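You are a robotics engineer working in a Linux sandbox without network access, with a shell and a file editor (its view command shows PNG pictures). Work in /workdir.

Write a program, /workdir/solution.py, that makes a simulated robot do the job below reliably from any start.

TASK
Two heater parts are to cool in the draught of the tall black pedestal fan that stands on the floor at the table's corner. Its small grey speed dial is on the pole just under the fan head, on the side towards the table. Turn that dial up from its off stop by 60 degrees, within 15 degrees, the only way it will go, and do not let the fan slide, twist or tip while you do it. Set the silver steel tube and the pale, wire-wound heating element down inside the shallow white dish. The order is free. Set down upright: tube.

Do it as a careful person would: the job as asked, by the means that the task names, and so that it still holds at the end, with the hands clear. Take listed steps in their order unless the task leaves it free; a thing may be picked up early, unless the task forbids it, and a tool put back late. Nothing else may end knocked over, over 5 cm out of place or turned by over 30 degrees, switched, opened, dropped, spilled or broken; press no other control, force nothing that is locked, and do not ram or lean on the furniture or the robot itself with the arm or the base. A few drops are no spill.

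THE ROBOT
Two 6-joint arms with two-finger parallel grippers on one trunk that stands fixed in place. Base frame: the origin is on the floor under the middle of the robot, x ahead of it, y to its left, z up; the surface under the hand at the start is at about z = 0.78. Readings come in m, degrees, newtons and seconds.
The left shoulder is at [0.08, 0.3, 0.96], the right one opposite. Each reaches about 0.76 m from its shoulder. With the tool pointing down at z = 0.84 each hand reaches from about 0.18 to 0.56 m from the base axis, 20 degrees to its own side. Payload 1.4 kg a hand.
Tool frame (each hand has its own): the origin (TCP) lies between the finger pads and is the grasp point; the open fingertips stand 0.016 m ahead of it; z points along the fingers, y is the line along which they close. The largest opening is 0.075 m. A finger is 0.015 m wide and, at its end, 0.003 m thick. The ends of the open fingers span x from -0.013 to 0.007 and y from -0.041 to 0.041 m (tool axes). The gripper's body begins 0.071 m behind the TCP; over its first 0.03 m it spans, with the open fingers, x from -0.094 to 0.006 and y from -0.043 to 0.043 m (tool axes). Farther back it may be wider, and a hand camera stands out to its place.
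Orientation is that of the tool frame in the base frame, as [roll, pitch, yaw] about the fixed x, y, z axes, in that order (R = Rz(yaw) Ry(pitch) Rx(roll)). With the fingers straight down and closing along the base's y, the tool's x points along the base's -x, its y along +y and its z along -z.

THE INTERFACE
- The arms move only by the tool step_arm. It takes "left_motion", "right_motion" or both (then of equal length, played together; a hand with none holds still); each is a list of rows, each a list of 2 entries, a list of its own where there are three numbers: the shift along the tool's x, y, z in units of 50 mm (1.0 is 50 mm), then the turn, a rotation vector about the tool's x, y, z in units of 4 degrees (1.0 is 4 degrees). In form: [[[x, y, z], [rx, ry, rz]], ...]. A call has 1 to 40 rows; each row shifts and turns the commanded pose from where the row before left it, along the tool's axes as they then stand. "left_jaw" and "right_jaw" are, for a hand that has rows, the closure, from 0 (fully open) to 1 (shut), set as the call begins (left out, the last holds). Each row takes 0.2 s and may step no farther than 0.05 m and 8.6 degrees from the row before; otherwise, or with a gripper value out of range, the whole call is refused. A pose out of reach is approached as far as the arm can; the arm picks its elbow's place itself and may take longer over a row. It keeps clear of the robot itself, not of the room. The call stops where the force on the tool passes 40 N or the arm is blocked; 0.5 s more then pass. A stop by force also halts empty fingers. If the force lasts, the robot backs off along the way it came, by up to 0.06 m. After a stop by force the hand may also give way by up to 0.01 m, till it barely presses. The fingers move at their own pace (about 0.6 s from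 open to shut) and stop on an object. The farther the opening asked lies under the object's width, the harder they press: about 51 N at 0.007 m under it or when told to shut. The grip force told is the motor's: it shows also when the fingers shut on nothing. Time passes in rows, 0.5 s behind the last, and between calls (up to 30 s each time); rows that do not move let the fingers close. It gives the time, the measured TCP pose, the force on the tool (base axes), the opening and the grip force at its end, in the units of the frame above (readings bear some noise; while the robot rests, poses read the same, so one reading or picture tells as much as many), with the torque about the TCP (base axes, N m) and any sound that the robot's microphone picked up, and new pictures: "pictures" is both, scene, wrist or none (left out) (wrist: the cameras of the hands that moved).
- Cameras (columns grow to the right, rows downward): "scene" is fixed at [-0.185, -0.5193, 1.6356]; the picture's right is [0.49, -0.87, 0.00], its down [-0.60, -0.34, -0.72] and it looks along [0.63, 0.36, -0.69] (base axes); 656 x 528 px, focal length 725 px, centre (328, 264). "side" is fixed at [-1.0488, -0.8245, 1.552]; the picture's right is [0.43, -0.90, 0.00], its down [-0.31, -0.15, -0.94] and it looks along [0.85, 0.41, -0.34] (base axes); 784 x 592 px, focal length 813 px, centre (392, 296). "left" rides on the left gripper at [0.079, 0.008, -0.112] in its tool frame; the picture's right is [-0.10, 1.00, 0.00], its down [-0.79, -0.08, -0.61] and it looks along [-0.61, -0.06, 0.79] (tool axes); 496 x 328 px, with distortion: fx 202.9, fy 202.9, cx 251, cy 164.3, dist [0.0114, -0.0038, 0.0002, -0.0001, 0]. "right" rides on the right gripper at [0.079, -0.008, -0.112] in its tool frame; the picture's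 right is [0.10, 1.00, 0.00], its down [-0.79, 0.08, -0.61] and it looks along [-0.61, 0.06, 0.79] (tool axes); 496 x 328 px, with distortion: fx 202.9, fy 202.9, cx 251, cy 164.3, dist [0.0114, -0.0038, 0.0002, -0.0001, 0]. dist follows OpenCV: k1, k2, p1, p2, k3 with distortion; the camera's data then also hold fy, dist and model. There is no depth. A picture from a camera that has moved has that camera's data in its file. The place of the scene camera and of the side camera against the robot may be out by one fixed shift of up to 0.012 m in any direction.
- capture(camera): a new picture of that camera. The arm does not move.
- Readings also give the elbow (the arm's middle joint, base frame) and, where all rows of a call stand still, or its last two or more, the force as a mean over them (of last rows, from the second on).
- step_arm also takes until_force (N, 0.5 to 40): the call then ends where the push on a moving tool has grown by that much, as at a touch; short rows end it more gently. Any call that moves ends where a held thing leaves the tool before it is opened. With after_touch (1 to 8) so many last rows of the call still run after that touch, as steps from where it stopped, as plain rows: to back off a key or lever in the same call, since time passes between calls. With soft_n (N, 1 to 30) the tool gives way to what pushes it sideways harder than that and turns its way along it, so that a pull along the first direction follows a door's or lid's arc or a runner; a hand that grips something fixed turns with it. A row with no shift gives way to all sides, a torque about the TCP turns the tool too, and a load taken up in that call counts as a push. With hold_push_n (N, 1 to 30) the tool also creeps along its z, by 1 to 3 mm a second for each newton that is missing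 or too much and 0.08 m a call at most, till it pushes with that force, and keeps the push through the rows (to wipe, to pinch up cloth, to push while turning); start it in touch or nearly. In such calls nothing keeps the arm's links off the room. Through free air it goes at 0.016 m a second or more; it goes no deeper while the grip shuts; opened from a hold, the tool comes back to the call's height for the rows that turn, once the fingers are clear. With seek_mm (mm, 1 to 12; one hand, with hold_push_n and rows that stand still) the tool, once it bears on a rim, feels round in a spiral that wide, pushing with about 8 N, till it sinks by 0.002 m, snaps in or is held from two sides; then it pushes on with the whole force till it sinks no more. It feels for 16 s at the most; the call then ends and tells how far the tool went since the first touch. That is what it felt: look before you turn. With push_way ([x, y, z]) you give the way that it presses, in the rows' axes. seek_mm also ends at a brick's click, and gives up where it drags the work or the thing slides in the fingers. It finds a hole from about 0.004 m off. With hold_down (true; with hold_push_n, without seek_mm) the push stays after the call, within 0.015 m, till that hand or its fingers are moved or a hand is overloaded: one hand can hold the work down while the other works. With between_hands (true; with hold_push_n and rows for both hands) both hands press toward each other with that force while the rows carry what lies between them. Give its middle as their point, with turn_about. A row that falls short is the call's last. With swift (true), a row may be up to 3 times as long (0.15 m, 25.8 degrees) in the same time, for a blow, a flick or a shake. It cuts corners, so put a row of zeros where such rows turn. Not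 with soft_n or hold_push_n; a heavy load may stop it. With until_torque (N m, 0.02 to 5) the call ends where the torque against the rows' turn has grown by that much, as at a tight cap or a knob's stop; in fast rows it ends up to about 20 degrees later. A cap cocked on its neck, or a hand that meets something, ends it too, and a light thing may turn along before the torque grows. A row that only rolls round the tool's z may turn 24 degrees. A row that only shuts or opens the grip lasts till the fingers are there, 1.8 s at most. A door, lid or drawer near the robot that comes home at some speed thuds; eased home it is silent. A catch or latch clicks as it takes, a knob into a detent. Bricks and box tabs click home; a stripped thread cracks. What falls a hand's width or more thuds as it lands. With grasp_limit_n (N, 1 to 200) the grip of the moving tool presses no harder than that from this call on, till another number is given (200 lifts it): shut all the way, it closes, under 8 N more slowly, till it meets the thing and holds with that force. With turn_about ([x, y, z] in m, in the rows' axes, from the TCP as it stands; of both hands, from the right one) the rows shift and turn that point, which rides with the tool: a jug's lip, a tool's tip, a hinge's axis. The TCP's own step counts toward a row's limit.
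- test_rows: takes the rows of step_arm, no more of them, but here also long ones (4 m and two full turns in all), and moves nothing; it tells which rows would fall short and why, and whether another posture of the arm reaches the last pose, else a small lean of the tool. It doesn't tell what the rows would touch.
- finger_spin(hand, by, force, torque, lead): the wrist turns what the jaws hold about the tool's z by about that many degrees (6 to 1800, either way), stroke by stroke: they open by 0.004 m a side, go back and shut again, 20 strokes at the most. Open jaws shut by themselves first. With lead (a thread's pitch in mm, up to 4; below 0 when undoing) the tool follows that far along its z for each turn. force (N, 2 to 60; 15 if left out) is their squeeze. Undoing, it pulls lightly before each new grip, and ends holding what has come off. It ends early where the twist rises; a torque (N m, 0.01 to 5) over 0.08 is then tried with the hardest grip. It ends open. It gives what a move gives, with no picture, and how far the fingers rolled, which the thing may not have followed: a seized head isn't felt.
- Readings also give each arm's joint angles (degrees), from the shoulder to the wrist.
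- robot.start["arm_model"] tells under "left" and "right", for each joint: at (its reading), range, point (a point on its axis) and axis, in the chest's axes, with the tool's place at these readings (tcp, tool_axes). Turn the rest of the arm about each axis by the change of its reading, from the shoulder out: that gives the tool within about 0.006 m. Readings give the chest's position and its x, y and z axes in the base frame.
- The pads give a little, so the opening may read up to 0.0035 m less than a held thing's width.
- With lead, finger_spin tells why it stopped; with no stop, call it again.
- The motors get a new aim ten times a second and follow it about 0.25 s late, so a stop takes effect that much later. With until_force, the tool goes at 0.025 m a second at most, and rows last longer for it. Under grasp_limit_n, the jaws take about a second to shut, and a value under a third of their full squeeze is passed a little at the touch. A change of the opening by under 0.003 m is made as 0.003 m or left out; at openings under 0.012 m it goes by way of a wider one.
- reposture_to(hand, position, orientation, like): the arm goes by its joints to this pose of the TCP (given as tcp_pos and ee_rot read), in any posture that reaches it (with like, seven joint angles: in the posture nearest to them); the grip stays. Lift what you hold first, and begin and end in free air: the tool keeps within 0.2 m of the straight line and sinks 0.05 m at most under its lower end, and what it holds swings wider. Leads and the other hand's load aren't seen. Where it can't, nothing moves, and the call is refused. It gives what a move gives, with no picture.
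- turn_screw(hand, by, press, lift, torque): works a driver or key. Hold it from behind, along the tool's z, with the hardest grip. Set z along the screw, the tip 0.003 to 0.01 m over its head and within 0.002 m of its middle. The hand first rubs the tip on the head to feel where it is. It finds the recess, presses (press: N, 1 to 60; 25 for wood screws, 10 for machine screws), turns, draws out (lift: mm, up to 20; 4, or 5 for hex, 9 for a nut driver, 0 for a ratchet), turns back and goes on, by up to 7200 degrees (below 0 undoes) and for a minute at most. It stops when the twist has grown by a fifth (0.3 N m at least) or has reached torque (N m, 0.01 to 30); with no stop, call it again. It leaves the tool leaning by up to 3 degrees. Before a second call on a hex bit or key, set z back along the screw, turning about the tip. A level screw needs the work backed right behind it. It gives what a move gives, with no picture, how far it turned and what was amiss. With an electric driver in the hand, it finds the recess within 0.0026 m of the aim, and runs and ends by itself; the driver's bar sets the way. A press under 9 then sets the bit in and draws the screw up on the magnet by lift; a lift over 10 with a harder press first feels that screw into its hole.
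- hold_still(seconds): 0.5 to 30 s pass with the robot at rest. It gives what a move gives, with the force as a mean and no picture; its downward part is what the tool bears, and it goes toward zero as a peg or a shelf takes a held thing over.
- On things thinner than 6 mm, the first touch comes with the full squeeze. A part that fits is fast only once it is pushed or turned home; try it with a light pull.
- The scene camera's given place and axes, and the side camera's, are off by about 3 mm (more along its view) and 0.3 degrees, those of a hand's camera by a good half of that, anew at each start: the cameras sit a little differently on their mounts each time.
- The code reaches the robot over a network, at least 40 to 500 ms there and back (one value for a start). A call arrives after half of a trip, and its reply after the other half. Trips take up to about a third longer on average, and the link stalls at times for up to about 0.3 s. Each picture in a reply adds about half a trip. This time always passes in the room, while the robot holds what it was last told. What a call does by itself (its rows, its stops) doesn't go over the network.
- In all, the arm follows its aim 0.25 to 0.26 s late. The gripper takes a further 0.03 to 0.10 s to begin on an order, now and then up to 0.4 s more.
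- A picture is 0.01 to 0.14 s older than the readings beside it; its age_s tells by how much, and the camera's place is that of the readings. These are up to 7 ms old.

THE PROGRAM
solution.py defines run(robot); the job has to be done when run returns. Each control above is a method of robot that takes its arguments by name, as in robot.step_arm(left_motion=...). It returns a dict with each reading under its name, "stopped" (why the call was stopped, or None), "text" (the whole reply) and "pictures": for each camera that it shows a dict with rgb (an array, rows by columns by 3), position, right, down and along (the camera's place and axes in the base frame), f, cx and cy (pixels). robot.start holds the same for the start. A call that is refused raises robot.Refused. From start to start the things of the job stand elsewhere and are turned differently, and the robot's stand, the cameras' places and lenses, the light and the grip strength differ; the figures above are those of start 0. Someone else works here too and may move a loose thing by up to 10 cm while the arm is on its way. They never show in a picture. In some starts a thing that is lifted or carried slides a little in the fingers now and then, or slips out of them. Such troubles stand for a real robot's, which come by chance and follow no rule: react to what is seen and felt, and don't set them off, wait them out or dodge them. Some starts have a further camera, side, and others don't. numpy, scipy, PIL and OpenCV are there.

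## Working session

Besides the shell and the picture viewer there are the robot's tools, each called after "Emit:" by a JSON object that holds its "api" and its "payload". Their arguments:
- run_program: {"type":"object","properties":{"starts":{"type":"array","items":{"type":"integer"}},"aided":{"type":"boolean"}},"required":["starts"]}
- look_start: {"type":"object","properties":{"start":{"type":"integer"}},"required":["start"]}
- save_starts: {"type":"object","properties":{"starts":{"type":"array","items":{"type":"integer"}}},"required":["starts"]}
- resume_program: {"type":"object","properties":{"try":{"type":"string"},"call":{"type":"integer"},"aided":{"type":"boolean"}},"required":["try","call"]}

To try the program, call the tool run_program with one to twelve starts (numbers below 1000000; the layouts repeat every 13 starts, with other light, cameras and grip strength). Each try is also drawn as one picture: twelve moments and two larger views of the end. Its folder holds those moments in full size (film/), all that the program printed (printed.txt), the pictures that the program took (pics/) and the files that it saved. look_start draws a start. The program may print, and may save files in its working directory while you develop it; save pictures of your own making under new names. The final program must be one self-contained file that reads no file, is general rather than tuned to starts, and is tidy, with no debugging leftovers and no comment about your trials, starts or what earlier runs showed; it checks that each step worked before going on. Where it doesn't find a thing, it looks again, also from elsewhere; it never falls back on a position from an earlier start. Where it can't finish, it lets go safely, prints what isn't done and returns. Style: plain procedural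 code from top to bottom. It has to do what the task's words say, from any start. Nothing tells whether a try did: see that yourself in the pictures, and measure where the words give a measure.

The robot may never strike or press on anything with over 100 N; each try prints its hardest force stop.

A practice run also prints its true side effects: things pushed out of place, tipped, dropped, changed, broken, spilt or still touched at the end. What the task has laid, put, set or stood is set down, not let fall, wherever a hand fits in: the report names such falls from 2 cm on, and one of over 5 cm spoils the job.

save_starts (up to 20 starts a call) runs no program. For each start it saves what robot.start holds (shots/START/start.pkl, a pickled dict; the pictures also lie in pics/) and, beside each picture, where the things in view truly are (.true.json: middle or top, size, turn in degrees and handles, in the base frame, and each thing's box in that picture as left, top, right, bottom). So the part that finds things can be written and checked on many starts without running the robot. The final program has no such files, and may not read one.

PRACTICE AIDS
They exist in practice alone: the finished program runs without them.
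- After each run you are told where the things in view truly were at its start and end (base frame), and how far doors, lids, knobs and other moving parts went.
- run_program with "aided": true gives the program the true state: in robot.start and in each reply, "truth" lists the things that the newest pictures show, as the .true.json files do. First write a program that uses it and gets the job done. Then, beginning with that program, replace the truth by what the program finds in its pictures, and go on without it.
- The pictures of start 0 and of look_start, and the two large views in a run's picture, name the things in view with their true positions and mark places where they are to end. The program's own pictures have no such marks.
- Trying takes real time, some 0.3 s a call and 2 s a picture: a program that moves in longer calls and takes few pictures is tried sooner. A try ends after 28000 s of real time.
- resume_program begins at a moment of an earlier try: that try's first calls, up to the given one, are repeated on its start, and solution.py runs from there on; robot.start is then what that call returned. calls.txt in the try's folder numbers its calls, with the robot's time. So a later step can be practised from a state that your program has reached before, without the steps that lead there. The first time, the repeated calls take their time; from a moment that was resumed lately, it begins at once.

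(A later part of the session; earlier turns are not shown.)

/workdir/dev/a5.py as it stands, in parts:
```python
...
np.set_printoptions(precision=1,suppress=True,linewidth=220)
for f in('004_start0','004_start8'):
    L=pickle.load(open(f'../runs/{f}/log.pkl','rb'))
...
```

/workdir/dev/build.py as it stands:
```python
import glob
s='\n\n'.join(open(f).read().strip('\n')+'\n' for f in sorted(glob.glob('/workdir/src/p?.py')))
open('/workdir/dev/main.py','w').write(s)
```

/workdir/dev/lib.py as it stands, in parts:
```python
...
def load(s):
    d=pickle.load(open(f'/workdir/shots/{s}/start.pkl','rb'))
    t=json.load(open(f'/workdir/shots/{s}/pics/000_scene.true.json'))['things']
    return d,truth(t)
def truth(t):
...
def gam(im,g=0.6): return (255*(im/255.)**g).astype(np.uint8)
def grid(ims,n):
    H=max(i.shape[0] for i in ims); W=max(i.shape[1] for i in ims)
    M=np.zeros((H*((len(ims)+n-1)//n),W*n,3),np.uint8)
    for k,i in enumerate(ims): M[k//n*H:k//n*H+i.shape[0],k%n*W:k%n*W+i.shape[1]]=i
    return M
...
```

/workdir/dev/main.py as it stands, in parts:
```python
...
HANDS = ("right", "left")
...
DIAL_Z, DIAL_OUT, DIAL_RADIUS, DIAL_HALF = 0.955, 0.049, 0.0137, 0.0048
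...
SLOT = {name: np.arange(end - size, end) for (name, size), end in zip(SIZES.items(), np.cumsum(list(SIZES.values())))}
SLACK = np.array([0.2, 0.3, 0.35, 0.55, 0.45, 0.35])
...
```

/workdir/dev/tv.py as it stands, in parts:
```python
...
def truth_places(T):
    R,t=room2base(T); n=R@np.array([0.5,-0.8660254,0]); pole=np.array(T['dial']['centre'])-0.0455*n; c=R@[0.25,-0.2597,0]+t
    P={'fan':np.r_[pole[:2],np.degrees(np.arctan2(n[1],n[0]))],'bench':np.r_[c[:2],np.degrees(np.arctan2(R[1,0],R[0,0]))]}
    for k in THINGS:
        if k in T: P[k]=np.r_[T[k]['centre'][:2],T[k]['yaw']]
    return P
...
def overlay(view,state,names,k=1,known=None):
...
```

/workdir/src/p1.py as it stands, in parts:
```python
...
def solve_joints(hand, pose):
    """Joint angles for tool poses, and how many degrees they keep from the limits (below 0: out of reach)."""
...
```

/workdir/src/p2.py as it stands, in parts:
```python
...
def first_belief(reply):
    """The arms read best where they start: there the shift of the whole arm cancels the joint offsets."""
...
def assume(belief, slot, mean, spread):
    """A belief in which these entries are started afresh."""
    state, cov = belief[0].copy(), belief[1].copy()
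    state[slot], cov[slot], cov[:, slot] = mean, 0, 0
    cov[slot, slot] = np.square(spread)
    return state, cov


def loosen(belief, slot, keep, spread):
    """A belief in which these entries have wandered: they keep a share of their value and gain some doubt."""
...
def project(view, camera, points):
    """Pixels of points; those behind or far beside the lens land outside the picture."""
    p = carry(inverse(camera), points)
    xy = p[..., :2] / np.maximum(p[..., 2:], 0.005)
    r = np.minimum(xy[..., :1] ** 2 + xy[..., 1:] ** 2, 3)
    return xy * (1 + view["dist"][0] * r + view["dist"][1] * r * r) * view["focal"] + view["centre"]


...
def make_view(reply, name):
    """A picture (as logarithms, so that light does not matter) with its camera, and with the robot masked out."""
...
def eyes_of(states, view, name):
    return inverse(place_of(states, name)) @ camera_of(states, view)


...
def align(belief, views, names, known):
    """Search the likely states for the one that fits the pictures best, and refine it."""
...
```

```bash
cd /workdir/dev; cat tv.py t1.py lib.py harness.py dialplan.py d1.py; sed -n 225,316p core.py; cat ../solution.py
```

```text
import main
from main import *
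from lib import truth, load, grid, gam, room2base
import pickle, time, sys
np.set_printoptions(precision=3,suppress=True,linewidth=220)
def truth_places(T):
    R,t=room2base(T); n=R@np.array([0.5,-0.8660254,0]); pole=np.array(T['dial']['centre'])-0.0455*n; c=R@[0.25,-0.2597,0]+t
    P={'fan':np.r_[pole[:2],np.degrees(np.arctan2(n[1],n[0]))],'bench':np.r_[c[:2],np.degrees(np.arctan2(R[1,0],R[0,0]))]}
    for k in THINGS:
        if k in T: P[k]=np.r_[T[k]['centre'][:2],T[k]['yaw']]
    return P
def err(name,a,b):
    per={'dish':180,'element':180,'tube':1e-9}.get(name,360)
    return np.r_[(a[:2]-b[:2])*1000,(a[2]-b[2]+per/2)%per-per/2]
def overlay(view,state,names,k=1,known=None):
    im=cv2.resize(gam(np.clip(np.exp(view['image'])-10,0,255)[:,:,::-1],0.7),None,fx=k,fy=k,interpolation=cv2.INTER_CUBIC)
    im[cv2.resize(view['free'],None,fx=k,fy=k)<0.5]//=2
    for n in names:
        e=visible_edges(state,view,n,known or names)
        if not len(e): continue
        p,nn,o,w=find_edges(view,eyes_of(state,view,n),e,2)
        for a,ww in zip(p,w*np.exp(-(o/1.5)**2)): cv2.circle(im,((a+0.5)*k-0.5).round().astype(int).tolist(),1,(0,255,0) if ww>0.4 else (0,0,255),-1 if k>1 else 1)
    return im
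from tv import *
for s in map(int,sys.argv[1:]):
    d,T=load(s); P=truth_places(T); b=first_belief(d); views=[make_view(d,c) for c in d['pictures'] if c!='side']
    for name,g,step,sw in(('fan',(np.arange(0.25,0.95,0.025),np.arange(-0.8,0.8,0.025),np.arange(0,180,30)),0.025,20),('bench',(np.arange(-0.2,0.7,0.03),np.arange(-0.9,0.5,0.03),np.arange(-90,91,5)),0.03,4)):
        t=time.time(); c=search(b,views,name,np.stack(combos(*g),-1),step,sw)
        print(s,name,'%.1fs'%(time.time()-t),*[err(name,x,P[name]).round() for x in c])
import pickle, json, numpy as np, cv2
def load(s):
    d=pickle.load(open(f'/workdir/shots/{s}/start.pkl','rb'))
    t=json.load(open(f'/workdir/shots/{s}/pics/000_scene.true.json'))['things']
    return d,truth(t)
def truth(t):
    T={}
    for x in t:
        n=x['name']
        if 'dial' in n: T['dial']=x
        elif 'element' in n: T['element']=x
        elif 'tube' in n: T['tube']=x
        elif 'dish' in n and 'centre' in x: T['dish']=x
    return T
def Rz(a):
    c,s=np.cos(a),np.sin(a); return np.array([[c,-s,0],[s,c,0],[0,0,1.]])
def room2base(T):
    a=T['dial']['axis']; ang=np.round(np.degrees(np.arctan2(a[1],a[0]))/15)*15-120
    R=Rz(np.radians(ang)); t=np.array(T['dial']['centre'])-R@np.array([0.623,0.11,0.955])
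    return R,t
def camR(p): return np.array([p['right'],p['down'],p['along']],float)
def proj(p,P):
    q=(np.asarray(P,float)-np.array(p['position']))@camR(p).T
    x=q[...,0]/q[...,2]; y=q[...,1]/q[...,2]
    if 'dist' in p:
        k1,k2,p1,p2,k3=p['dist']; r=x*x+y*y; g=1+k1*r+k2*r*r+k3*r**3
        x,y=x*g+2*p1*x*y+p2*(r+2*x*x),y*g+p1*(r+2*y*y)+2*p2*x*y
    return np.stack([p['f']*x+p['cx'],p.get('fy',p['f'])*y+p['cy']],-1)
def ray(p,uv):
    uv=np.asarray(uv,float); x=(uv[...,0]-p['cx'])/p['f']; y=(uv[...,1]-p['cy'])/p.get('fy',p['f'])
    if 'dist' in p:
        k1,k2=p['dist'][:2]; x0,y0=x,y
        for _ in range(4):
            r=x*x+y*y; g=1+k1*r+k2*r*r; x,y=x0/g,y0/g
    d=np.stack([x,y,np.ones_like(x)],-1)@camR(p); return d/np.linalg.norm(d,axis=-1,keepdims=True)
def onz(p,uv,z):
    d=ray(p,uv); o=np.array(p['position']); return o+d*((z-o[2])/d[...,2])[...,None]
def tri(rays):
    A=np.zeros((3,3));b=np.zeros(3)
    for o,d in rays:
        M=np.eye(3)-np.outer(d,d); A+=M; b+=M@o
    x=np.linalg.solve(A,b); return x,[round(float(np.linalg.norm(np.cross(x-o,d))),4) for o,d in rays]
def draw(im,p,P,col=(0,255,255),k=1,closed=False,off=(0,0)):
    P=np.asarray(P,float)
    z=(P-np.array(p['position']))@np.array(p['along'])
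    uv=(proj(p,P)-np.array(off)+0.5)*k-0.5
    n=len(P)
    for i in range(n if closed else n-1):
        j=(i+1)%n
        if z[i]>0.02 and z[j]>0.02 and np.abs(uv[[i,j]]).max()<2e4:
            cv2.line(im,tuple(np.round(uv[i]*16).astype(int).tolist()),tuple(np.round(uv[j]*16).astype(int).tolist()),col,1,cv2.LINE_AA,4)
def gam(im,g=0.6): return (255*(im/255.)**g).astype(np.uint8)
def grid(ims,n):
    H=max(i.shape[0] for i in ims); W=max(i.shape[1] for i in ims)
    M=np.zeros((H*((len(ims)+n-1)//n),W*n,3),np.uint8)
    for k,i in enumerate(ims): M[k//n*H:k//n*H+i.shape[0],k%n*W:k%n*W+i.shape[1]]=i
    return M
n0=np.array([0.5,-0.8660254,0]); u0=np.array([0.8660254,0.5,0]); zz=np.array([0,0,1.])
def circ(c,a,b,r,N=48):
    t=np.linspace(0,2*np.pi,N+1)[:,None]; return c+r*(np.cos(t)*a+np.sin(t)*b)
def box(c,ax,h,N=6):
    L=[]
    for i in range(3):
        j,k=(i+1)%3,(i+2)%3
        for a in(-1,1):
            for b in(-1,1):
                o=c+a*h[j]*ax[j]+b*h[k]*ax[k]; L.append(np.linspace(o-h[i]*ax[i],o+h[i]*ax[i],N))
    return L
def truth_curves(T):
    R,t=room2base(T); I=np.eye(3)
    D=np.array([0.623,0.11,0.955]); pole=D-0.053*n0; pole[2]=0
    C=[circ(pole+0.02*zz,n0,u0,0.2),np.linspace(pole,pole+1.18*zz,30),circ(D+0.005*n0,u0,zz,0.014),np.linspace([1.5,-0.252,0.78],[0.25,-0.252,0.78],30),np.linspace([0.25,-0.252,0.78],[0.25,-0.62,0.78],30)]
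    C=[c@R.T+t for c in C]
    for k in('element','dish'):
        if k in T: C+=box(np.array(T[k]['centre']),Rz(np.radians(T[k]['yaw'])).T,np.array(T[k]['size'])/2)
    if 'tube' in T:
        c=np.array(T['tube']['centre'])
        C+=[circ(c+0.0475*zz,I[0],I[1],0.0175),circ(c-0.0475*zz,I[0],I[1],0.019)]
    return C
import pickle, numpy as np, time
from core import *
from lib import truth
from dialplan import truth_world, dial_pose
np.set_printoptions(precision=4,suppress=True,linewidth=200)
class Rec:
    def __init__(s,robot):
        s.r=robot; s.start=robot.start; s.Refused=robot.Refused; s.log=[('start',{},robot.start)]
    def __getattr__(s,n):
        f=getattr(s.r,n)
        def g(**k):
            r=f(**k); s.log.append((n,k,r)); return r
        return g
    def save(s): pickle.dump(s.log,open('log.pkl','wb'))
def newjob(robot):
    return {'robot':robot,'reply':robot.start,'command':{h:read_pose(robot.start,h) for h in HANDS}}
def all_obs(job,W,hand,room=0.01):
    o=fan_obstacles(W['fan'],room)+bench_obstacles(W['bench'],room)+ROBOT_OBSTACLES
    for k in('tube','element','dish'): o+=thing_obstacles(k,W[k],room)
    if job:
        other=HANDS[hand=='right']; c,r=body_balls(other,joints_now(job,other),opening_now(job,other))
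        o.append(('balls',np.eye(4),np.c_[c,r][::2],0.03))
    return o
def travel(job,hand,goal,obs,speed=0.15,**k):
    q,m=solve_joints(hand,goal)
    path=plan_joint_path(hand,joints_now(job,hand),q,opening_now(job,hand),obs)
    if path is None: return 'no path'
    return follow(job,hand,path,speed,**k)
CAM_POS=lambda h: np.array([0.079,0.008*SIDE[h],-0.112])
def views(hand,target,obs,n,rng,dist=(0.13,0.25),minclear=0.015,N=40000):
    R=Rotation.random(N,random_state=rng.integers(1e6)).as_matrix()
    along=np.array([-0.61,0,0.79]); up=np.array([0.79,0,0.61])
    d=unit(along+up*rng.uniform(0.05,0.55,(N,1))+Y*rng.uniform(-0.5,0.5,(N,1)))*rng.uniform(*dist,(N,1))
    P=frame(R,target-(R@(d+CAM_POS(hand))[...,None])[...,0])
    q,m=solve_joints(hand,P); P,q=P[m>8],q[m>8]
    ok=clearance(hand,q,0.075,obs)>minclear
    return P[ok],q[ok]
def spread(F,n):
    idx=[0]
    for _ in range(n-1): idx.append(int(np.argmax(np.min(np.linalg.norm(F[:,None]-F[idx],axis=-1),1))))
    return idx
def order(q0,q):
    left=list(range(len(q))); out=[]
    while left:
        i=min(left,key=lambda i:np.linalg.norm((q[i]-q0)*[1,1,1,.6,.5,.4])); left.remove(i); out.append(i); q0=q[i]
    return out
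from core import *
from lib import load, room2base
def truth_world(T):
    R,t=room2base(T); B=frame(R,t)
    n=R@np.array([0.5,-0.8660254,0]); D=np.array(T['dial']['centre']); pole=D-0.0455*n
    W={'fan':flat(pole[0],pole[1],np.degrees(np.arctan2(n[1],n[0])),0.0),'bench':B@flat(0.25,-0.2597,0.)}
    for k in('tube','element','dish'):
        c=T[k]['centre']; W[k]=flat(c[0],c[1],T[k]['yaw'],T[k]['foot_top_z'][0])
    return W
def dial_pose(fan,phi,skew,flip,side,off=0.0,depth=0.0):
    # side=+1: hand on the fan's -y side, pointing +y.  phi: elevation of the hand. skew>0: hand further out
    z=np.array([0,side,0.]); x=np.array([flip,0,0.]); R0=np.array([x,np.cross(z,x),z]).T
    R=turn(X,-side*np.asarray(phi))@turn(Z,side*np.asarray(skew))@R0
    return fan@frame(R,np.array([DIAL_OUT+off,0,DIAL_Z]))@shift(depth*Z)
if __name__=='__main__':
  for s in [0,1,2,3,4,5,6,7,8]:
    d,T=load(s); W=truth_world(T)
    obs=fan_obstacles(W['fan'],0)+bench_obstacles(W['bench'],0)+ROBOT_OBSTACLES
    for h in HANDS:
        for flip in(1,-1):
            for skew in([-10,0,10] if flip<0 else [20,30,40,50]):
                ph=np.arange(-60,70,5.)
                P=dial_pose(W['fan'],ph,skew,flip,1)
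                q,m=solve_joints(h,P); c=clearance(h,q,0.045,obs)
                ok=(m>3)&(c>0.003)
                if ok.any(): print(s,h,'flip',flip,'skew',skew,'range',ph[ok].min(),ph[ok].max(),'clear',np.round(c[ok][::2]*1000).astype(int),'q',q[ok][ok.sum()//2].round())
from dialplan import *
np.set_printoptions(linewidth=250)
ph=np.arange(-60,61,10.)
print('elev',ph)
def pose2(fan,phi,skew,roll,depth):
    z=Y; x=turn(Y,roll)@-X; R0=np.array([x,np.cross(z,x),z]).T
    R=turn(X,-np.asarray(phi))@turn(Z,np.asarray(skew))@R0
    return fan@frame(R,np.array([DIAL_OUT,0,DIAL_Z]))@shift(depth*Z)
for s in [0,1,5,6,7]:
    d,T=load(s); W=truth_world(T)
    obs=fan_obstacles(W['fan'],0)
    for h in HANDS:
        for roll,skew,depth,op in[(0,-10,0,.04),(0,-15,0,.04),(0,-20,0,.04),(0,-25,0,.04),(0,-20,-.007,.04),(0,-25,-.007,.04),(0,-30,-.007,.04),(-90,0,-0.022,0.02),(90,0,-0.022,.02),(-90,8,-0.022,0.02)]:
            P=pose2(W['fan'],ph,skew,roll,depth); q,m=solve_joints(h,P)
            if (m>3).sum()<2: continue
            cb=clearance(h,q,op,obs[:2]); cc=clearance(h,q,op,obs[2:])
            print(s,h[0],str((roll,skew,depth)).ljust(20),' '.join('%3d/%3d'%(a*1000,b*1000) if k>3 else '   .   ' for a,b,k in zip(cb,cc,m)),q[m>3][(m>3).sum()//2].round())
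    def cost(a, b):
        a, b = np.broadcast_arrays(np.atleast_2d(a), np.atleast_2d(b))
        length = np.linalg.norm((b - a) * weight, axis=-1)
        free = clearance(hand, np.linspace(a, b, 24), opening, obstacles, load)
        near = (np.maximum(1 - free / wish, 0) ** 2).mean(0)
        return np.where(free.min(0) < least, np.inf, length * (1 + 10 * near))

    rng = np.random.default_rng(1)
    via = start + rng.random((400, 1)) * (goal - start) + rng.normal(size=(400, 6)) * rng.random((400, 1)) * 40
    via = np.clip(via, JOINT_LOW + 8, JOINT_HIGH - 8)
    via = np.vstack([(start + goal) / 2, via[clearance(hand, via, opening, obstacles, load) > wish / 2][:120]])
    first, last = cost(start, via), cost(via, goal)
    i, j = combos(np.argsort(first + 0.8 * np.linalg.norm((via - goal) * weight, axis=1))[:10],
                  np.argsort(last + 0.8 * np.linalg.norm((via - start) * weight, axis=1))[:10])
    total = np.r_[first + last, first[i] + cost(via[i], via[j]) + last[j] + 0.05]
    i, j = np.r_[np.arange(len(via)), i], np.r_[np.arange(len(via)), j]
    best = np.argmin(total)
    if not np.isfinite(total[best]):
        return None
    stops = [start, via[i[best]], via[j[best]], goal]
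    return link_frames(hand, np.vstack([np.linspace(a, b, 40) for a, b in zip(stops, stops[1:])]))[3]


# ---------------------------------------------------------------- moving

STILL = [[0.0, 0.0, 0.0], [0.0, 0.0, 0.0]]


def read_pose(reply, hand):
    rot = Rotation.from_euler("xyz", reply[hand + "_ee_rot"], degrees=True).as_matrix()
    return frame(rot, reply[hand + "_tcp_pos"])


def pose_now(job, hand):
    return read_pose(job["reply"], hand)


def joints_now(job, hand):
    return solve_joints(hand, pose_now(job, hand))[0]


def opening_now(job, hand):
    return job["reply"][hand + "_width"]


def send(job, hand, poses, **options):
    """Command the poses one a row, and keep track of the commanded pose. Returns why the arm stopped, or None."""
    rows, last = [], job["command"][hand]
    for pose in poses:
        step = inverse(last) @ pose
        rows.append([(step[:3, 3] / 0.05).tolist(), (np.degrees(rotvec(step[:3, :3])) / 4).tolist()])
        last = pose
    if "opening" in options:
        options[hand + "_jaw"] = float(np.clip(1 - options.pop("opening") / FULL_OPENING, 0, 1))
    job["reply"] = reply = job["robot"].step_arm(**{hand + "_motion": rows}, **options)
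    lost = reply["stopped"] or apart(last, pose_now(job, hand))[0] > 0.03
    job["command"][hand] = pose_now(job, hand) if lost else last
    return reply["stopped"]


def follow(job, hand, poses, speed=0.1, **options):
    """Go through the poses at the given speed (m/s), with a soft start and stop."""
    poses = np.concatenate([job["command"][hand][None], poses])
    metres, degrees = apart(poses[:-1], poses[1:])
    way = np.r_[0, np.cumsum(np.maximum(metres, degrees * max(0.0035, speed / 40)) + 1e-9)]
    count = int(np.ceil(way[-1] / (speed * 0.2))) + 2
    ramp = np.minimum(np.minimum(np.arange(count), np.arange(count)[::-1]) + 0.7, 2)
    marks = np.minimum(np.cumsum(ramp) / ramp.sum() * way[-1], way[-1])
    index = np.clip(np.searchsorted(way, marks) - 1, 0, len(poses) - 2)
    rows = [between(poses[i], poses[i + 1], [(m - way[i]) / (way[i + 1] - way[i])])[0] for i, m in zip(index, marks)]
    for first in range(0, count, 40):
        stopped = send(job, hand, rows[first:first + 40], **options)
        if stopped:
            return stopped
    return None


def wait(job, hand, rows=1, **options):
    return send(job, hand, [job["command"][hand]] * rows, **options)


def settle(job, hand, goal, within=0.0015, tries=4):
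    """Lead the command on until the soft arm has come to the goal."""
    for _ in range(tries):
        now, command = pose_now(job, hand), job["command"][hand]
        metres, degrees = apart(now, goal)
        if metres < within and degrees < 1.2:
            break
        aim = frame(goal[:3, :3] @ now[:3, :3].T @ command[:3, :3], command[:3, 3] + goal[:3, 3] - now[:3, 3])
        if follow(job, hand, aim[None], 0.05):
            break
    return apart(pose_now(job, hand), goal)[0]
import sys; sys.path.insert(0,'/workdir/dev')
from harness import *
def run(robot):
    robot=Rec(robot); job=newjob(robot); W=truth_world(truth(robot.start['truth'])); out=[]
    try:
      for hand,qs in(('left',[[10,26,85,60,0,0],[10,50,60,25,10,30],[15,55,85,-45,-20,-90]]),('right',[[0,22,85,60,0,0]])):
        home=pose_now(job,hand)@shift(-0.05*Z)
        follow(job,hand,home[None])
        for q0 in qs:
            q0=np.array(q0,float); follow(job,hand,link_frames(hand,np.linspace(joints_now(job,hand),q0,20))[3],0.15)
            sg=np.array([1,-1,1,1,1,1])
            for d in [-3]+list(np.arange(-2.5,1.6,0.5))+list(np.arange(1.25,-2.1,-0.25))+[-2,-2,0,2,0,-2,0,3,0]:
                q=q0+d*sg; send(job,hand,[link_frames(hand,q)[3]]); out.append((hand,q0,d,q,joints_now(job,hand),job['reply'][hand+'_contact_force'],job['reply']['t']))
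            job['reply']=robot.hold_still(seconds=5); out.append((hand,q0,d,q,joints_now(job,hand),job['reply'][hand+'_contact_force'],job['reply']['t']))
    finally: robot.save(); pickle.dump(out,open('out.pkl','wb'))
```

View /workdir/start0/pics/000_scene.png

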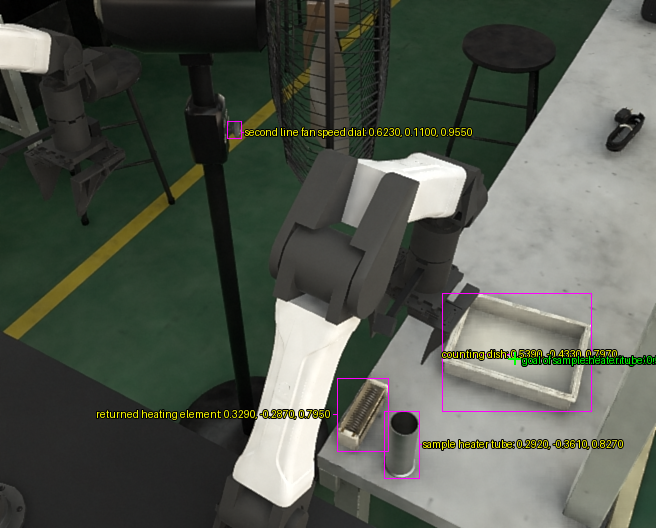

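View /workdir/start0/pics/000_side.png

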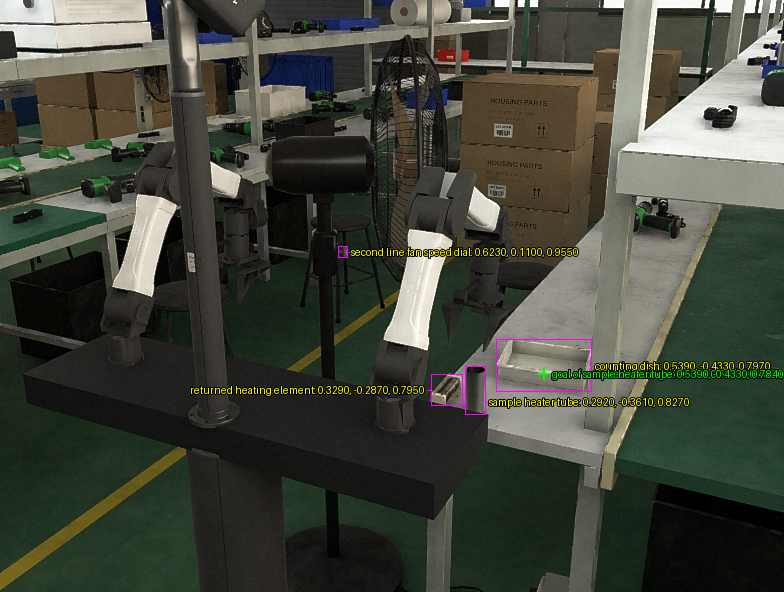

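```bash
cd /workdir/dev; python build.py; cat > t2.py <<'E'
from tv import *
ims=[]
for s in map(int,sys.argv[2:]):
    d,T=load(s); P=truth_places(T); b=first_belief(d); st=b[0].copy()
    for k in P: st[SLOT[k]]=P[k]
    v=[overlay(make_view(d,c),st,list(P)) for c in('scene','right','left')]
    ims.append(np.hstack([cv2.resize(v[0],(410,330)),np.vstack([cv2.resize(x,(250,165)) for x in v[1:]])]))
    print(s,{k:P[k].round(2).tolist() for k in P},'side' in d['pictures'])
cv2.imwrite('/workdir/v/'+sys.argv[1],grid(ims,3))
E
python t2.py a.png 0 1 2 3 4 5 6 7 8 9 10 11
```

```text
0 {'fan': [0.6, 0.15, -60.0], 'bench': [0.25, -0.26, 0.0], 'dish': [0.54, -0.43, 97.0], 'tube': [0.29, -0.36, 96.0], 'element': [0.33, -0.29, 2.0]} True
1 {'fan': [0.55, 0.05, -60.0], 'bench': [0.2, -0.36, 0.0], 'dish': [0.75, -0.48, 166.0], 'tube': [0.42, -0.55, -158.0], 'element': [0.32, -0.42, 7.0]} True
2 {'fan': [0.55, 0.15, -60.0], 'bench': [0.2, -0.26, 0.0], 'dish': [0.6, -0.41, -97.0], 'tube': [0.46, -0.4, -125.0], 'element': [0.35, -0.35, 135.0]} True
3 {'fan': [0.6, 0.2, -60.0], 'bench': [0.25, -0.21, 0.0], 'dish': [0.57, -0.31, 52.0], 'tube': [0.41, -0.37, -169.0], 'element': [0.31, -0.29, -155.0]} True
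4 {'fan': [0.6, 0.1, -60.0], 'bench': [0.25, -0.31, 0.0], 'dish': [0.67, -0.49, -92.0], 'tube': [0.44, -0.48, 76.0], 'element': [0.61, -0.34, -10.0]} True
5 {'fan': [0.75, 0.35, -60.0], 'bench': [0.4, -0.06, 0.0], 'dish': [0.76, -0.19, -105.0], 'tube': [0.45, -0.31, -74.0], 'element': [0.6, -0.25, 42.0]} True
6 {'fan': [0.64, -0.43, -105.0], 'bench': [0.1, -0.47, -45.0], 'dish': [0.34, -0.82, -134.0], 'tube': [0.13, -0.55, -130.0], 'element': [0.19, -0.63, 18.0]} True
7 {'fan': [0.7, 0.2, -60.0], 'bench': [0.35, -0.21, 0.0], 'dish': [0.75, -0.4, 34.0], 'tube': [0.48, -0.39, -32.0], 'element': [0.56, -0.29, 65.0]} True
8 {'fan': [0.65, 0.2, -60.0], 'bench': [0.3, -0.21, 0.0], 'dish': [0.61, -0.41, 179.0], 'tube': [0.39, -0.44, -140.0], 'element': [0.36, -0.25, -175.0]} True
9 {'fan': [0.6, 0.1, -60.0], 'bench': [0.25, -0.31, 0.0], 'dish': [0.62, -0.42, -120.0], 'tube': [0.47, -0.46, 127.0], 'element': [0.44, -0.34, 13.0]} True
10 {'fan': [0.6, 0.2, -60.0], 'bench': [0.25, -0.21, 0.0], 'dish': [0.55, -0.42, 8.0], 'tube': [0.52, -0.27, -56.0], 'element': [0.35, -0.25, 82.0]} True
11 {'fan': [0.6, 0.1, -60.0], 'bench': [0.25, -0.31, 0.0], 'dish': [0.66, -0.44, 7.0], 'tube': [0.32, -0.49, 134.0], 'element': [0.44, -0.47, 31.0]} True
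```

View /workdir/v/a.png

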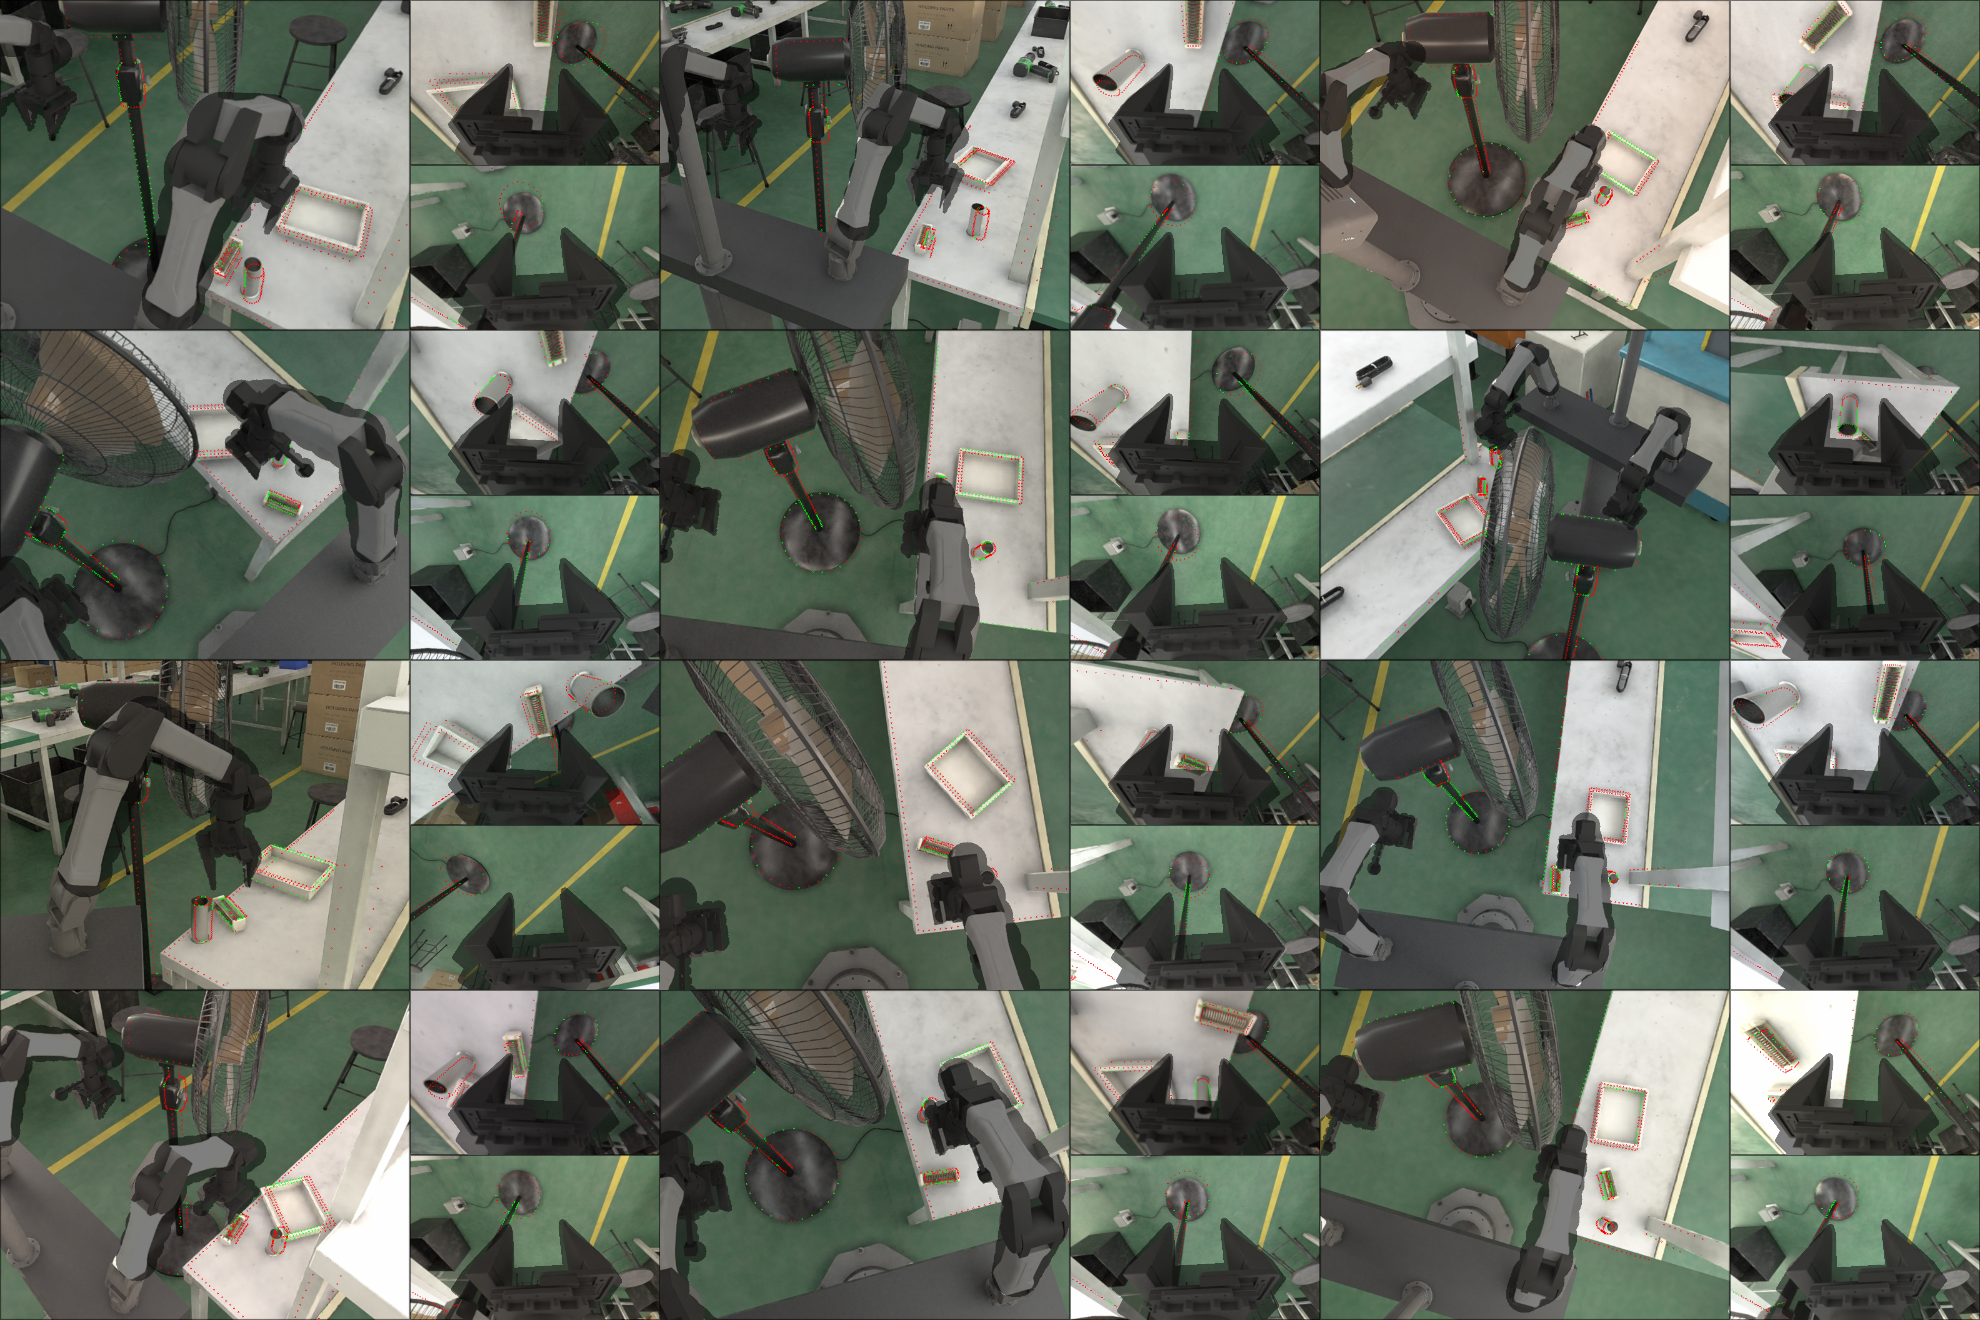

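```bash
cd /workdir/dev; python d1.py | grep -E "elev|\(0, -15, 0\)|\(0, -20, -0.007\)|\(0, -10|90, 0"; python - <<'E'
import pickle
L=pickle.load(open('/workdir/runs/004_start0/log.pkl','rb'))
print(L[5][2]['text']); print(L[5][2].keys()); print(L[0][2]['truth'])
E
```

```text
elev [-60. -50. -40. -30. -20. -10.   0.  10.  20.  30.  40.  50.  60.]
0 r (0, -10, 0)             .       .      3/ 22   3/ 12   5/  5   7/  2   7/  0   7/ -3   5/ -6   3/ -9   3/-11    .       .    [ 36.  58.  81. -49.  16.  90.]
0 r (0, -15, 0)             .       .       .      0/ 23   2/ 13   4/ 10   5/  7   4/  4   2/  1   0/ -1   0/ -4    .       .    [ 38.  54.  78. -31.  23.  91.]
0 r (0, -20, -0.007)        .       .       .     -3/ 40  -1/ 28   1/ 21   3/ 18   1/ 14  -1/ 11  -3/  8  -3/ -2    .       .    [ 40.  53.  79. -31.  29.  92.]
0 r (-90, 0, -0.022)        .       .       .       .      1/ 38   1/ 33   2/ 29   1/ 25   0/ 24  -2/  3    .       .       .    [ 38.  47.  79. -26.   8.   1.]
0 l (0, -10, 0)             .       .       .       .       .      7/  2   7/  0   7/ -3   5/ -7   3/-21   3/-28    .       .    [-33.  48.  75.  -3. -49.  62.]
0 l (0, -15, 0)             .       .       .       .       .      4/ 10   5/  7   4/  4   2/  1   0/ -3   0/-10   0/-14    .    [-33.  45.  82. -10. -44.  65.]
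0 l (0, -20, -0.007)        .       .       .       .       .      1/ 21   3/ 18   1/ 14  -1/ 11  -3/  8  -3/  5  -2/-13  -3/-45 [-31.  40.  81.   3. -33.  58.]
0 l (-90, 0, -0.022)        .       .       .       .       .      1/ 33   2/ 29   1/ 16   0/ -4  -2/-13  -2/-17    .       .    [-33.  43.  72.  14. -57. -34.]
1 r (0, -10, 0)             .       .       .       .       .      7/  2   7/  0   7/ -3   5/ -6   3/ -9   3/-11   4/-36   4/-64 [29. 32. 97. -9.  9. 90.]
1 r (0, -15, 0)             .       .       .       .       .      4/ 10   5/  7   4/  4   2/  1   0/ -1   0/ -4   0/-36   0/-64 [31. 32. 97. -9. 16. 91.]
1 r (0, -20, -0.007)        .       .       .       .       .      1/ 21   3/ 18   1/ 14  -1/ 11  -3/  8  -3/ -2  -2/-35 -15/-66 [33. 30. 98. -8. 23. 92.]
1 r (-90, 0, -0.022)        .       .       .       .       .      1/ 33   2/ 29   1/ 25   0/ 24  -2/  3  -2/-34 -13/-71    .    [ 31.  27. 102. -19.   1.   0.]
1 l (0, -10, 0)             .       .       .       .       .      7/  2   7/  0   7/ -3   5/-17   3/-30    .       .       .    [-46.  56.  69. -12. -64.  67.]
1 l (0, -15, 0)             .       .       .       .       .      4/ 10   5/  7   4/  4   2/  1   0/-11   0/-19    .       .    [-45.  51.  69.   4. -54.  56.]
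1 l (0, -20, -0.007)        .       .       .       .       .      1/ 21   3/ 18   1/ 14  -1/ 11  -3/  8  -3/  1  -2/ -3    .    [-45.  46.  78.  -5. -50.  59.]
1 l (-90, 0, -0.022)        .       .       .       .       .       .      2/ 29   1/  0   0/-18    .       .       .       .    [-47.  49.  67.  11. -73. -36.]
1 l (90, 0, -0.022)         .       .       .       .       .       .       .       .       .      0/-16   0/-23    .       .    [-46.  64.  32.  69. -48. 111.]
5 l (0, -10, 0)             .       .       .       .      5/  5   7/  2   7/  0   7/ -3   5/ -6    .       .       .       .    [ -9.  72.  53. -34. -29.  90.]
5 l (0, -15, 0)             .       .       .       .      2/ 13   4/ 10   5/  7   4/  4   2/  1    .       .       .       .    [ -8.  69.  59. -37. -23.  90.]
5 l (0, -20, -0.007)        .       .       .     -3/ 40  -1/ 28   1/ 21   3/ 18   1/ 14  -1/ 11  -3/  8    .       .       .    [ -7.  65.  67. -42. -17.  90.]
5 l (-90, 0, -0.022)        .       .       .      0/ 42   1/ 38   1/ 33   2/ 29   1/ 25   0/ 15    .       .       .       .    [ -9.  60.  65. -35. -39.   0.]
6 r (0, -10, 0)             .       .       .       .       .      7/  2   7/  0   7/ -3   5/ -6   3/ -9   3/-11   4/-36   4/-64 [-20.  30. 100. -10.   6.  88.]
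6 r (0, -15, 0)             .       .       .       .       .      4/ 10   5/  7   4/  4   2/  1   0/ -1   0/ -4   0/-36   0/-64 [-18.  29. 101. -11.  13.  89.]
6 r (0, -20, -0.007)        .       .       .       .       .       .      3/ 18   1/ 14  -1/ 11  -3/  8  -3/ -2  -2/-35 -12/-66 [-15.  28. 102. -10.  20.  90.]
6 r (-90, 0, -0.022)        .       .       .       .       .      1/ 33   2/ 29   1/ 24   0/ 24  -2/  3  -2/-34 -13/-71    .    [-18.  25. 105. -20.  -3.  -1.]
7 l (0, -10, 0)             .       .       .       .      5/  5   7/  2   7/  0   7/ -3   5/ -6    .       .       .       .    [-25.  70.  55. -36. -45.  90.]
7 l (0, -15, 0)             .       .       .       .      2/ 13   4/ 10   5/  7   4/  4   2/  1   0/ -1    .       .       .    [-24.  63.  60. -20. -38.  80.]
7 l (0, -20, -0.007)        .       .       .       .     -1/ 28   1/ 21   3/ 18   1/ 14  -1/ 11  -3/  8    .       .       .    [-23.  58.  69. -26. -32.  81.]
7 l (-90, 0, -0.022)        .       .       .       .      1/ 38   1/ 33   2/ 29   1/ 23   0/  4    .       .       .       .    [-25.  59.  66. -36. -55.   0.]
t: 22.8
left_tcp_pos: [0.3989, 0.3033, 0.8864]
left_ee_rot: [179.5, 0.6, 180.0]
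left_contact_force: [0.0, 0.0, -0.3]
left_mean force: [-0.09, -0.12, -0.32]
left_ft_torque: [-0.06, -0.02, 0.0]
left_width: 0.0749
left_finger_force: 0.0
left_joint angles: [-0.3, 26.5, 0.0, 93.2, 59.8, 90.5, -0.3]
left_elbow: [0.1981, 0.301, 1.1961]
right_tcp_pos: [0.5585, -0.4437, 0.8772]
right_ee_rot: [-135.1, -4.5, -143.2]
right_contact_force: [1.0, -0.1, 2.2]
right_mean force: [0.88, 0.0, 1.7]
right_ft_torque: [0.06, 0.01, 0.01]
right_width: 0.0749
right_finger_force: 0.0
right_joint angles: [-2.2, 43.4, 0.0, 82.8, 24.3, 125.7, -50.5]
right_elbow: [0.2612, -0.3082, 1.152]
right joints allow a turn about the tool's z of: [170.0, -60.0]
chest position: [-0.0003, -0.0, 0.9601]
chest axes: [[1.0, 0.0, 0.0], [0.0, 1.0, 0.0], [0.0, 0.0, 1.0]]
dict_keys(['stopped', 'text', 't', 'left_tcp_pos', 'left_ee_rot', 'left_contact_force', 'left_mean force', 'left_ft_torque', 'left_width', 'left_finger_force', 'left_joint angles', 'left_elbow', 'right_tcp_pos', 'right_ee_rot', 'right_contact_force', 'right_mean force', 'right_ft_torque', 'right_width', 'right_finger_force', 'right_joint angles', 'right_elbow', "right joints allow a turn about the tool's z of", 'chest position', 'chest axes', 'truth', 'pictures'])
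[{'name': 'second line fan speed dial', 'centre': [0.623, 0.11, 0.955], 'handles': [[0.625, 0.107, 0.955]], 'moves': 'turns', 'axis': [-0.5, 0.87, 0.0], 'pivot': [0.616, 0.123, 0.955], 'now': 0.0, 'shut_open': [0.0, 180.0]}, {'name': 'returned heating element', 'centre': [0.329, -0.287, 0.795], 'size': [0.1, 0.031, 0.031], 'yaw': 2.0, 'tilt': 0, 'foot_top_z': [0.78, 0.811]}, {'name': 'counting dish', 'top': [0.539, -0.433, 0.784], 'size': [0.168, 0.128], 'yaw': 97.0}, {'name': 'sample heater tube', 'centre': [0.292, -0.361, 0.827], 'size': [0.039, 0.037, 0.095], 'yaw': 96.0, 'tilt': 0, 'foot_top_z': [0.78, 0.875]}, {'name': 'counting dish', 'centre': [0.539, -0.433, 0.797], 'size': [0.18, 0.14, 0.035], 'yaw': 97.0, 'tilt': 0, 'foot_top_z': [0.78, 0.815]}]
```

```bash
cd /workdir/dev; cat > t3.py <<'E'
from tv import *
ims=[]
for run in ('004_start0','004_start8'):
    L=pickle.load(open(f'/workdir/runs/{run}/log.pkl','rb')); T=truth(L[0][2]['truth']); P=truth_places(T)
    b=first_belief(L[0][2]); b=assume(b,SLOT['fan'],P['fan'],[.002,.002,1]); last={}
    for i,(n,k,r) in enumerate(L):
        for h in HANDS:
            if i<33 or h not in r['pictures']: continue
            v=make_view(r,h); q=solve_joints(h,v['reading'])[0]
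            keep=min(.9,np.exp(-np.linalg.norm(q-last.get(h,q+99))/40)); last[h]=q
            b=loosen(b,SLOT[h][6:12],keep,SLACK*np.sqrt(1-keep**2))
            t=time.time(); b,sc,tal=align(b,[v],['fan'],['fan'])
            eye=eyes_of(b[0],v,'fan'); e=eye[:3,3]-[DIAL_OUT+DIAL_HALF,0,DIAL_Z]
            print(run,i,h,'%.1fs'%(time.time()-t),round(sc),tal['fan'].round(),e,b[0][SLOT[h]][:6].round(1),b[0][SLOT[h]][6:12].round(1))
            if e[0]>0.015:
                c=project(v,eye,np.array([[DIAL_OUT,0,DIAL_Z]]))[0]; im=cv2.getRectSubPix(r['pictures'][h]['rgb'][:,:,::-1].copy(),(80,80),tuple(map(float,c)))
                im=cv2.resize(gam(im,.7),None,fx=4,fy=4,interpolation=cv2.INTER_CUBIC); cv2.putText(im,'%d %s'%(i,(e*1000).round()),(3,14),0,.5,(0,255,255)); ims.append(im)
cv2.imwrite('/workdir/v/a.png',grid(ims[:15],5))
E
python t3.py
```

```text
004_start0 33 right 0.3s 78 [134. 171.] [ 0.077 -0.207  0.014] [ 0.2  0.1  0.3  2.2 -2.8  2.6] [-0.   0.1  0.2  0.3  0.   0. ]
004_start0 35 right 0.2s 48 [ 80. 102.] [ 0.029 -0.227 -0.032] [ 0.1  0.1  0.3  2.2 -3.3  2.1] [-0.  -0.   0.1  0.2  0.  -0.1]
004_start0 37 right 0.2s 34 [56. 66.] [ 0.075 -0.169 -0.133] [-0.1  0.2  0.3  2.1 -3.8  1.8] [-0.1  0.2  0.2  0.1  0.2 -0. ]
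004_start0 39 right 0.3s 83 [139. 182.] [ 0.128 -0.167 -0.101] [-0.2  0.1  0.2  2.2 -3.7  1.8] [-0.2  0.2  0.1  0.1  0.2  0. ]
004_start0 41 right 0.3s 100 [163. 201.] [ 0.091 -0.192 -0.071] [-0.4  0.1  0.2  2.3 -3.9  1.9] [-0.2  0.2  0.   0.1  0.2  0.1]
004_start0 43 right 0.3s 77 [132. 183.] [ 0.031 -0.199 -0.116] [-0.4  0.1  0.2  2.4 -4.2  1.8] [-0.1  0.2  0.1  0.2  0.1 -0.1]
004_start0 45 right 0.2s 5 [19. 40.] [-0.003 -0.179 -0.179] [-0.4  0.2  0.2  2.5 -4.3  1.7] [ 0.1  0.2  0.3  0.3 -0.1 -0.1]
004_start0 47 right 0.3s 83 [134. 166.] [ 0.028 -0.183  0.058] [-0.5  0.2  0.3  2.3 -4.4  1.7] [-0.1  0.1 -0.  -0.1  0.1  0. ]
004_start0 49 right 0.2s 35 [66. 98.] [-0.005 -0.215  0.005] [-0.5  0.3  0.4  2.2 -4.3  1.7] [ 0.1  0.1 -0.  -0.2 -0.1 -0.1]
004_start0 51 right 0.3s 107 [170. 207.] [ 0.016 -0.143  0.125] [-0.5  0.3  0.5  2.  -4.3  1.7] [ 0.1  0.1 -0.  -0.4 -0.1 -0. ]
004_start8 33 right 0.3s 76 [135. 184.] [ 0.065 -0.202  0.038] [ 0.5 -0.1 -0.1 -0.   1.6 -2.8] [-0.   0.   0.1  0.3  0.2 -0.1]
004_start8 35 right 0.3s 21 [51. 94.] [-0.004 -0.226 -0.019] [ 0.7 -0.  -0.1 -0.2  1.7 -2.5] [ 0.  -0.   0.1  0.3  0.   0. ]
004_start8 37 right 0.3s 74 [124. 162.] [ 0.035 -0.185 -0.09 ] [ 0.7  0.1  0.  -0.2  1.6 -2.6] [-0.   0.1  0.2  0.2  0.   0. ]
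004_start8 39 right 0.3s 81 [138. 180.] [ 0.113 -0.168 -0.065] [ 0.6 -0.  -0.   0.   1.6 -2.6] [-0.2  0.1  0.   0.2  0.3  0. ]
004_start8 41 right 0.3s 113 [183. 232.] [ 0.052 -0.206 -0.026] [ 0.5 -0.  -0.1 -0.   1.6 -2.6] [-0.1  0.1  0.  -0.   0.2 -0. ]
004_start8 43 right 0.3s 47 [ 82. 114.] [-0.026 -0.161 -0.146] [ 0.6  0.  -0.1 -0.   1.6 -2.6] [ 0.1  0.1  0.1  0.1 -0.1  0. ]
004_start8 45 right 0.3s 74 [125. 170.] [ 0.046 -0.103 -0.125] [ 0.6 -0.  -0.   0.   1.6 -2.6] [ 0.1  0.2  0.1  0.1 -0.1 -0.1]
004_start8 47 right 0.3s 56 [ 95. 128.] [ 0.095 -0.078 -0.171] [ 0.6 -0.1  0.   0.   1.6 -2.6] [ 0.   0.1  0.1  0.2  0.  -0.1]
004_start8 49 right 0.3s 72 [123. 163.] [ 0.141 -0.119 -0.109] [ 0.6 -0.1  0.1  0.   1.7 -2.6] [-0.2  0.   0.   0.2  0.2  0.1]
004_start8 51 right 0.3s 33 [ 63. 100.] [-0.013 -0.193  0.078] [ 0.6 -0.1  0.2 -0.   1.8 -2.6] [-0.   0.1  0.  -0.   0.2 -0.1]
004_start8 55 left 0.3s 67 [118. 168.] [ 0.027 -0.221  0.008] [ 0.   0.1  0.   0.6 -0.5  2.2] [-0.   0.   0.   0.1  0.   0. ]
004_start8 57 left 0.3s 84 [138. 173.] [ 0.079 -0.196 -0.028] [-0.2  0.  -0.1  1.2 -0.6  2. ] [-0.1  0.1 -0.   0.1  0.2  0. ]
004_start8 59 left 0.3s 84 [140. 185.] [ 0.07  -0.202  0.021] [-0.3  0.1 -0.1  1.3 -0.6  1.9] [-0.1  0.1  0.   0.1  0.2  0. ]
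004_start8 61 left 0.3s 74 [132. 190.] [ 0.04  -0.201 -0.064] [-0.4 -0.  -0.2  1.8 -0.6  1.6] [-0.   0.  -0.1  0.2  0.2  0. ]
004_start8 63 left 0.3s 54 [ 96. 140.] [ 0.007 -0.214  0.015] [-0.5 -0.  -0.2  2.  -0.8  1.4] [ 0.1  0.  -0.   0.2  0.   0. ]
004_start8 65 left 0.3s 57 [108. 169.] [ 0.02  -0.218 -0.021] [-0.5  0.  -0.2  2.1 -0.9  1.3] [ 0.   0.  -0.1  0.2 -0.   0. ]
004_start8 67 left 0.3s 28 [ 64. 117.] [-0.012 -0.19  -0.084] [-0.5  0.1 -0.1  2.  -1.   1.3] [-0.1 -0.   0.1  0.1 -0.2  0.1]
004_start8 69 left 0.3s 79 [131. 170.] [ 0.086 -0.183 -0.101] [-0.5  0.1 -0.1  2.  -1.1  1.3] [-0.   0.1  0.   0.1  0.  -0.1]
004_start8 71 left 0.3s 77 [130. 174.] [ 0.067 -0.181 -0.074] [-0.6  0.1 -0.1  2.1 -1.2  1.3] [-0.1  0.1  0.1  0.1 -0.1 -0. ]
004_start8 73 left 0.3s 43 [73. 96.] [ 0.014 -0.189  0.085] [-0.6  0.1 -0.2  2.1 -1.2  1.2] [-0.1 -0.  -0.  -0.2  0.  -0.1]
```

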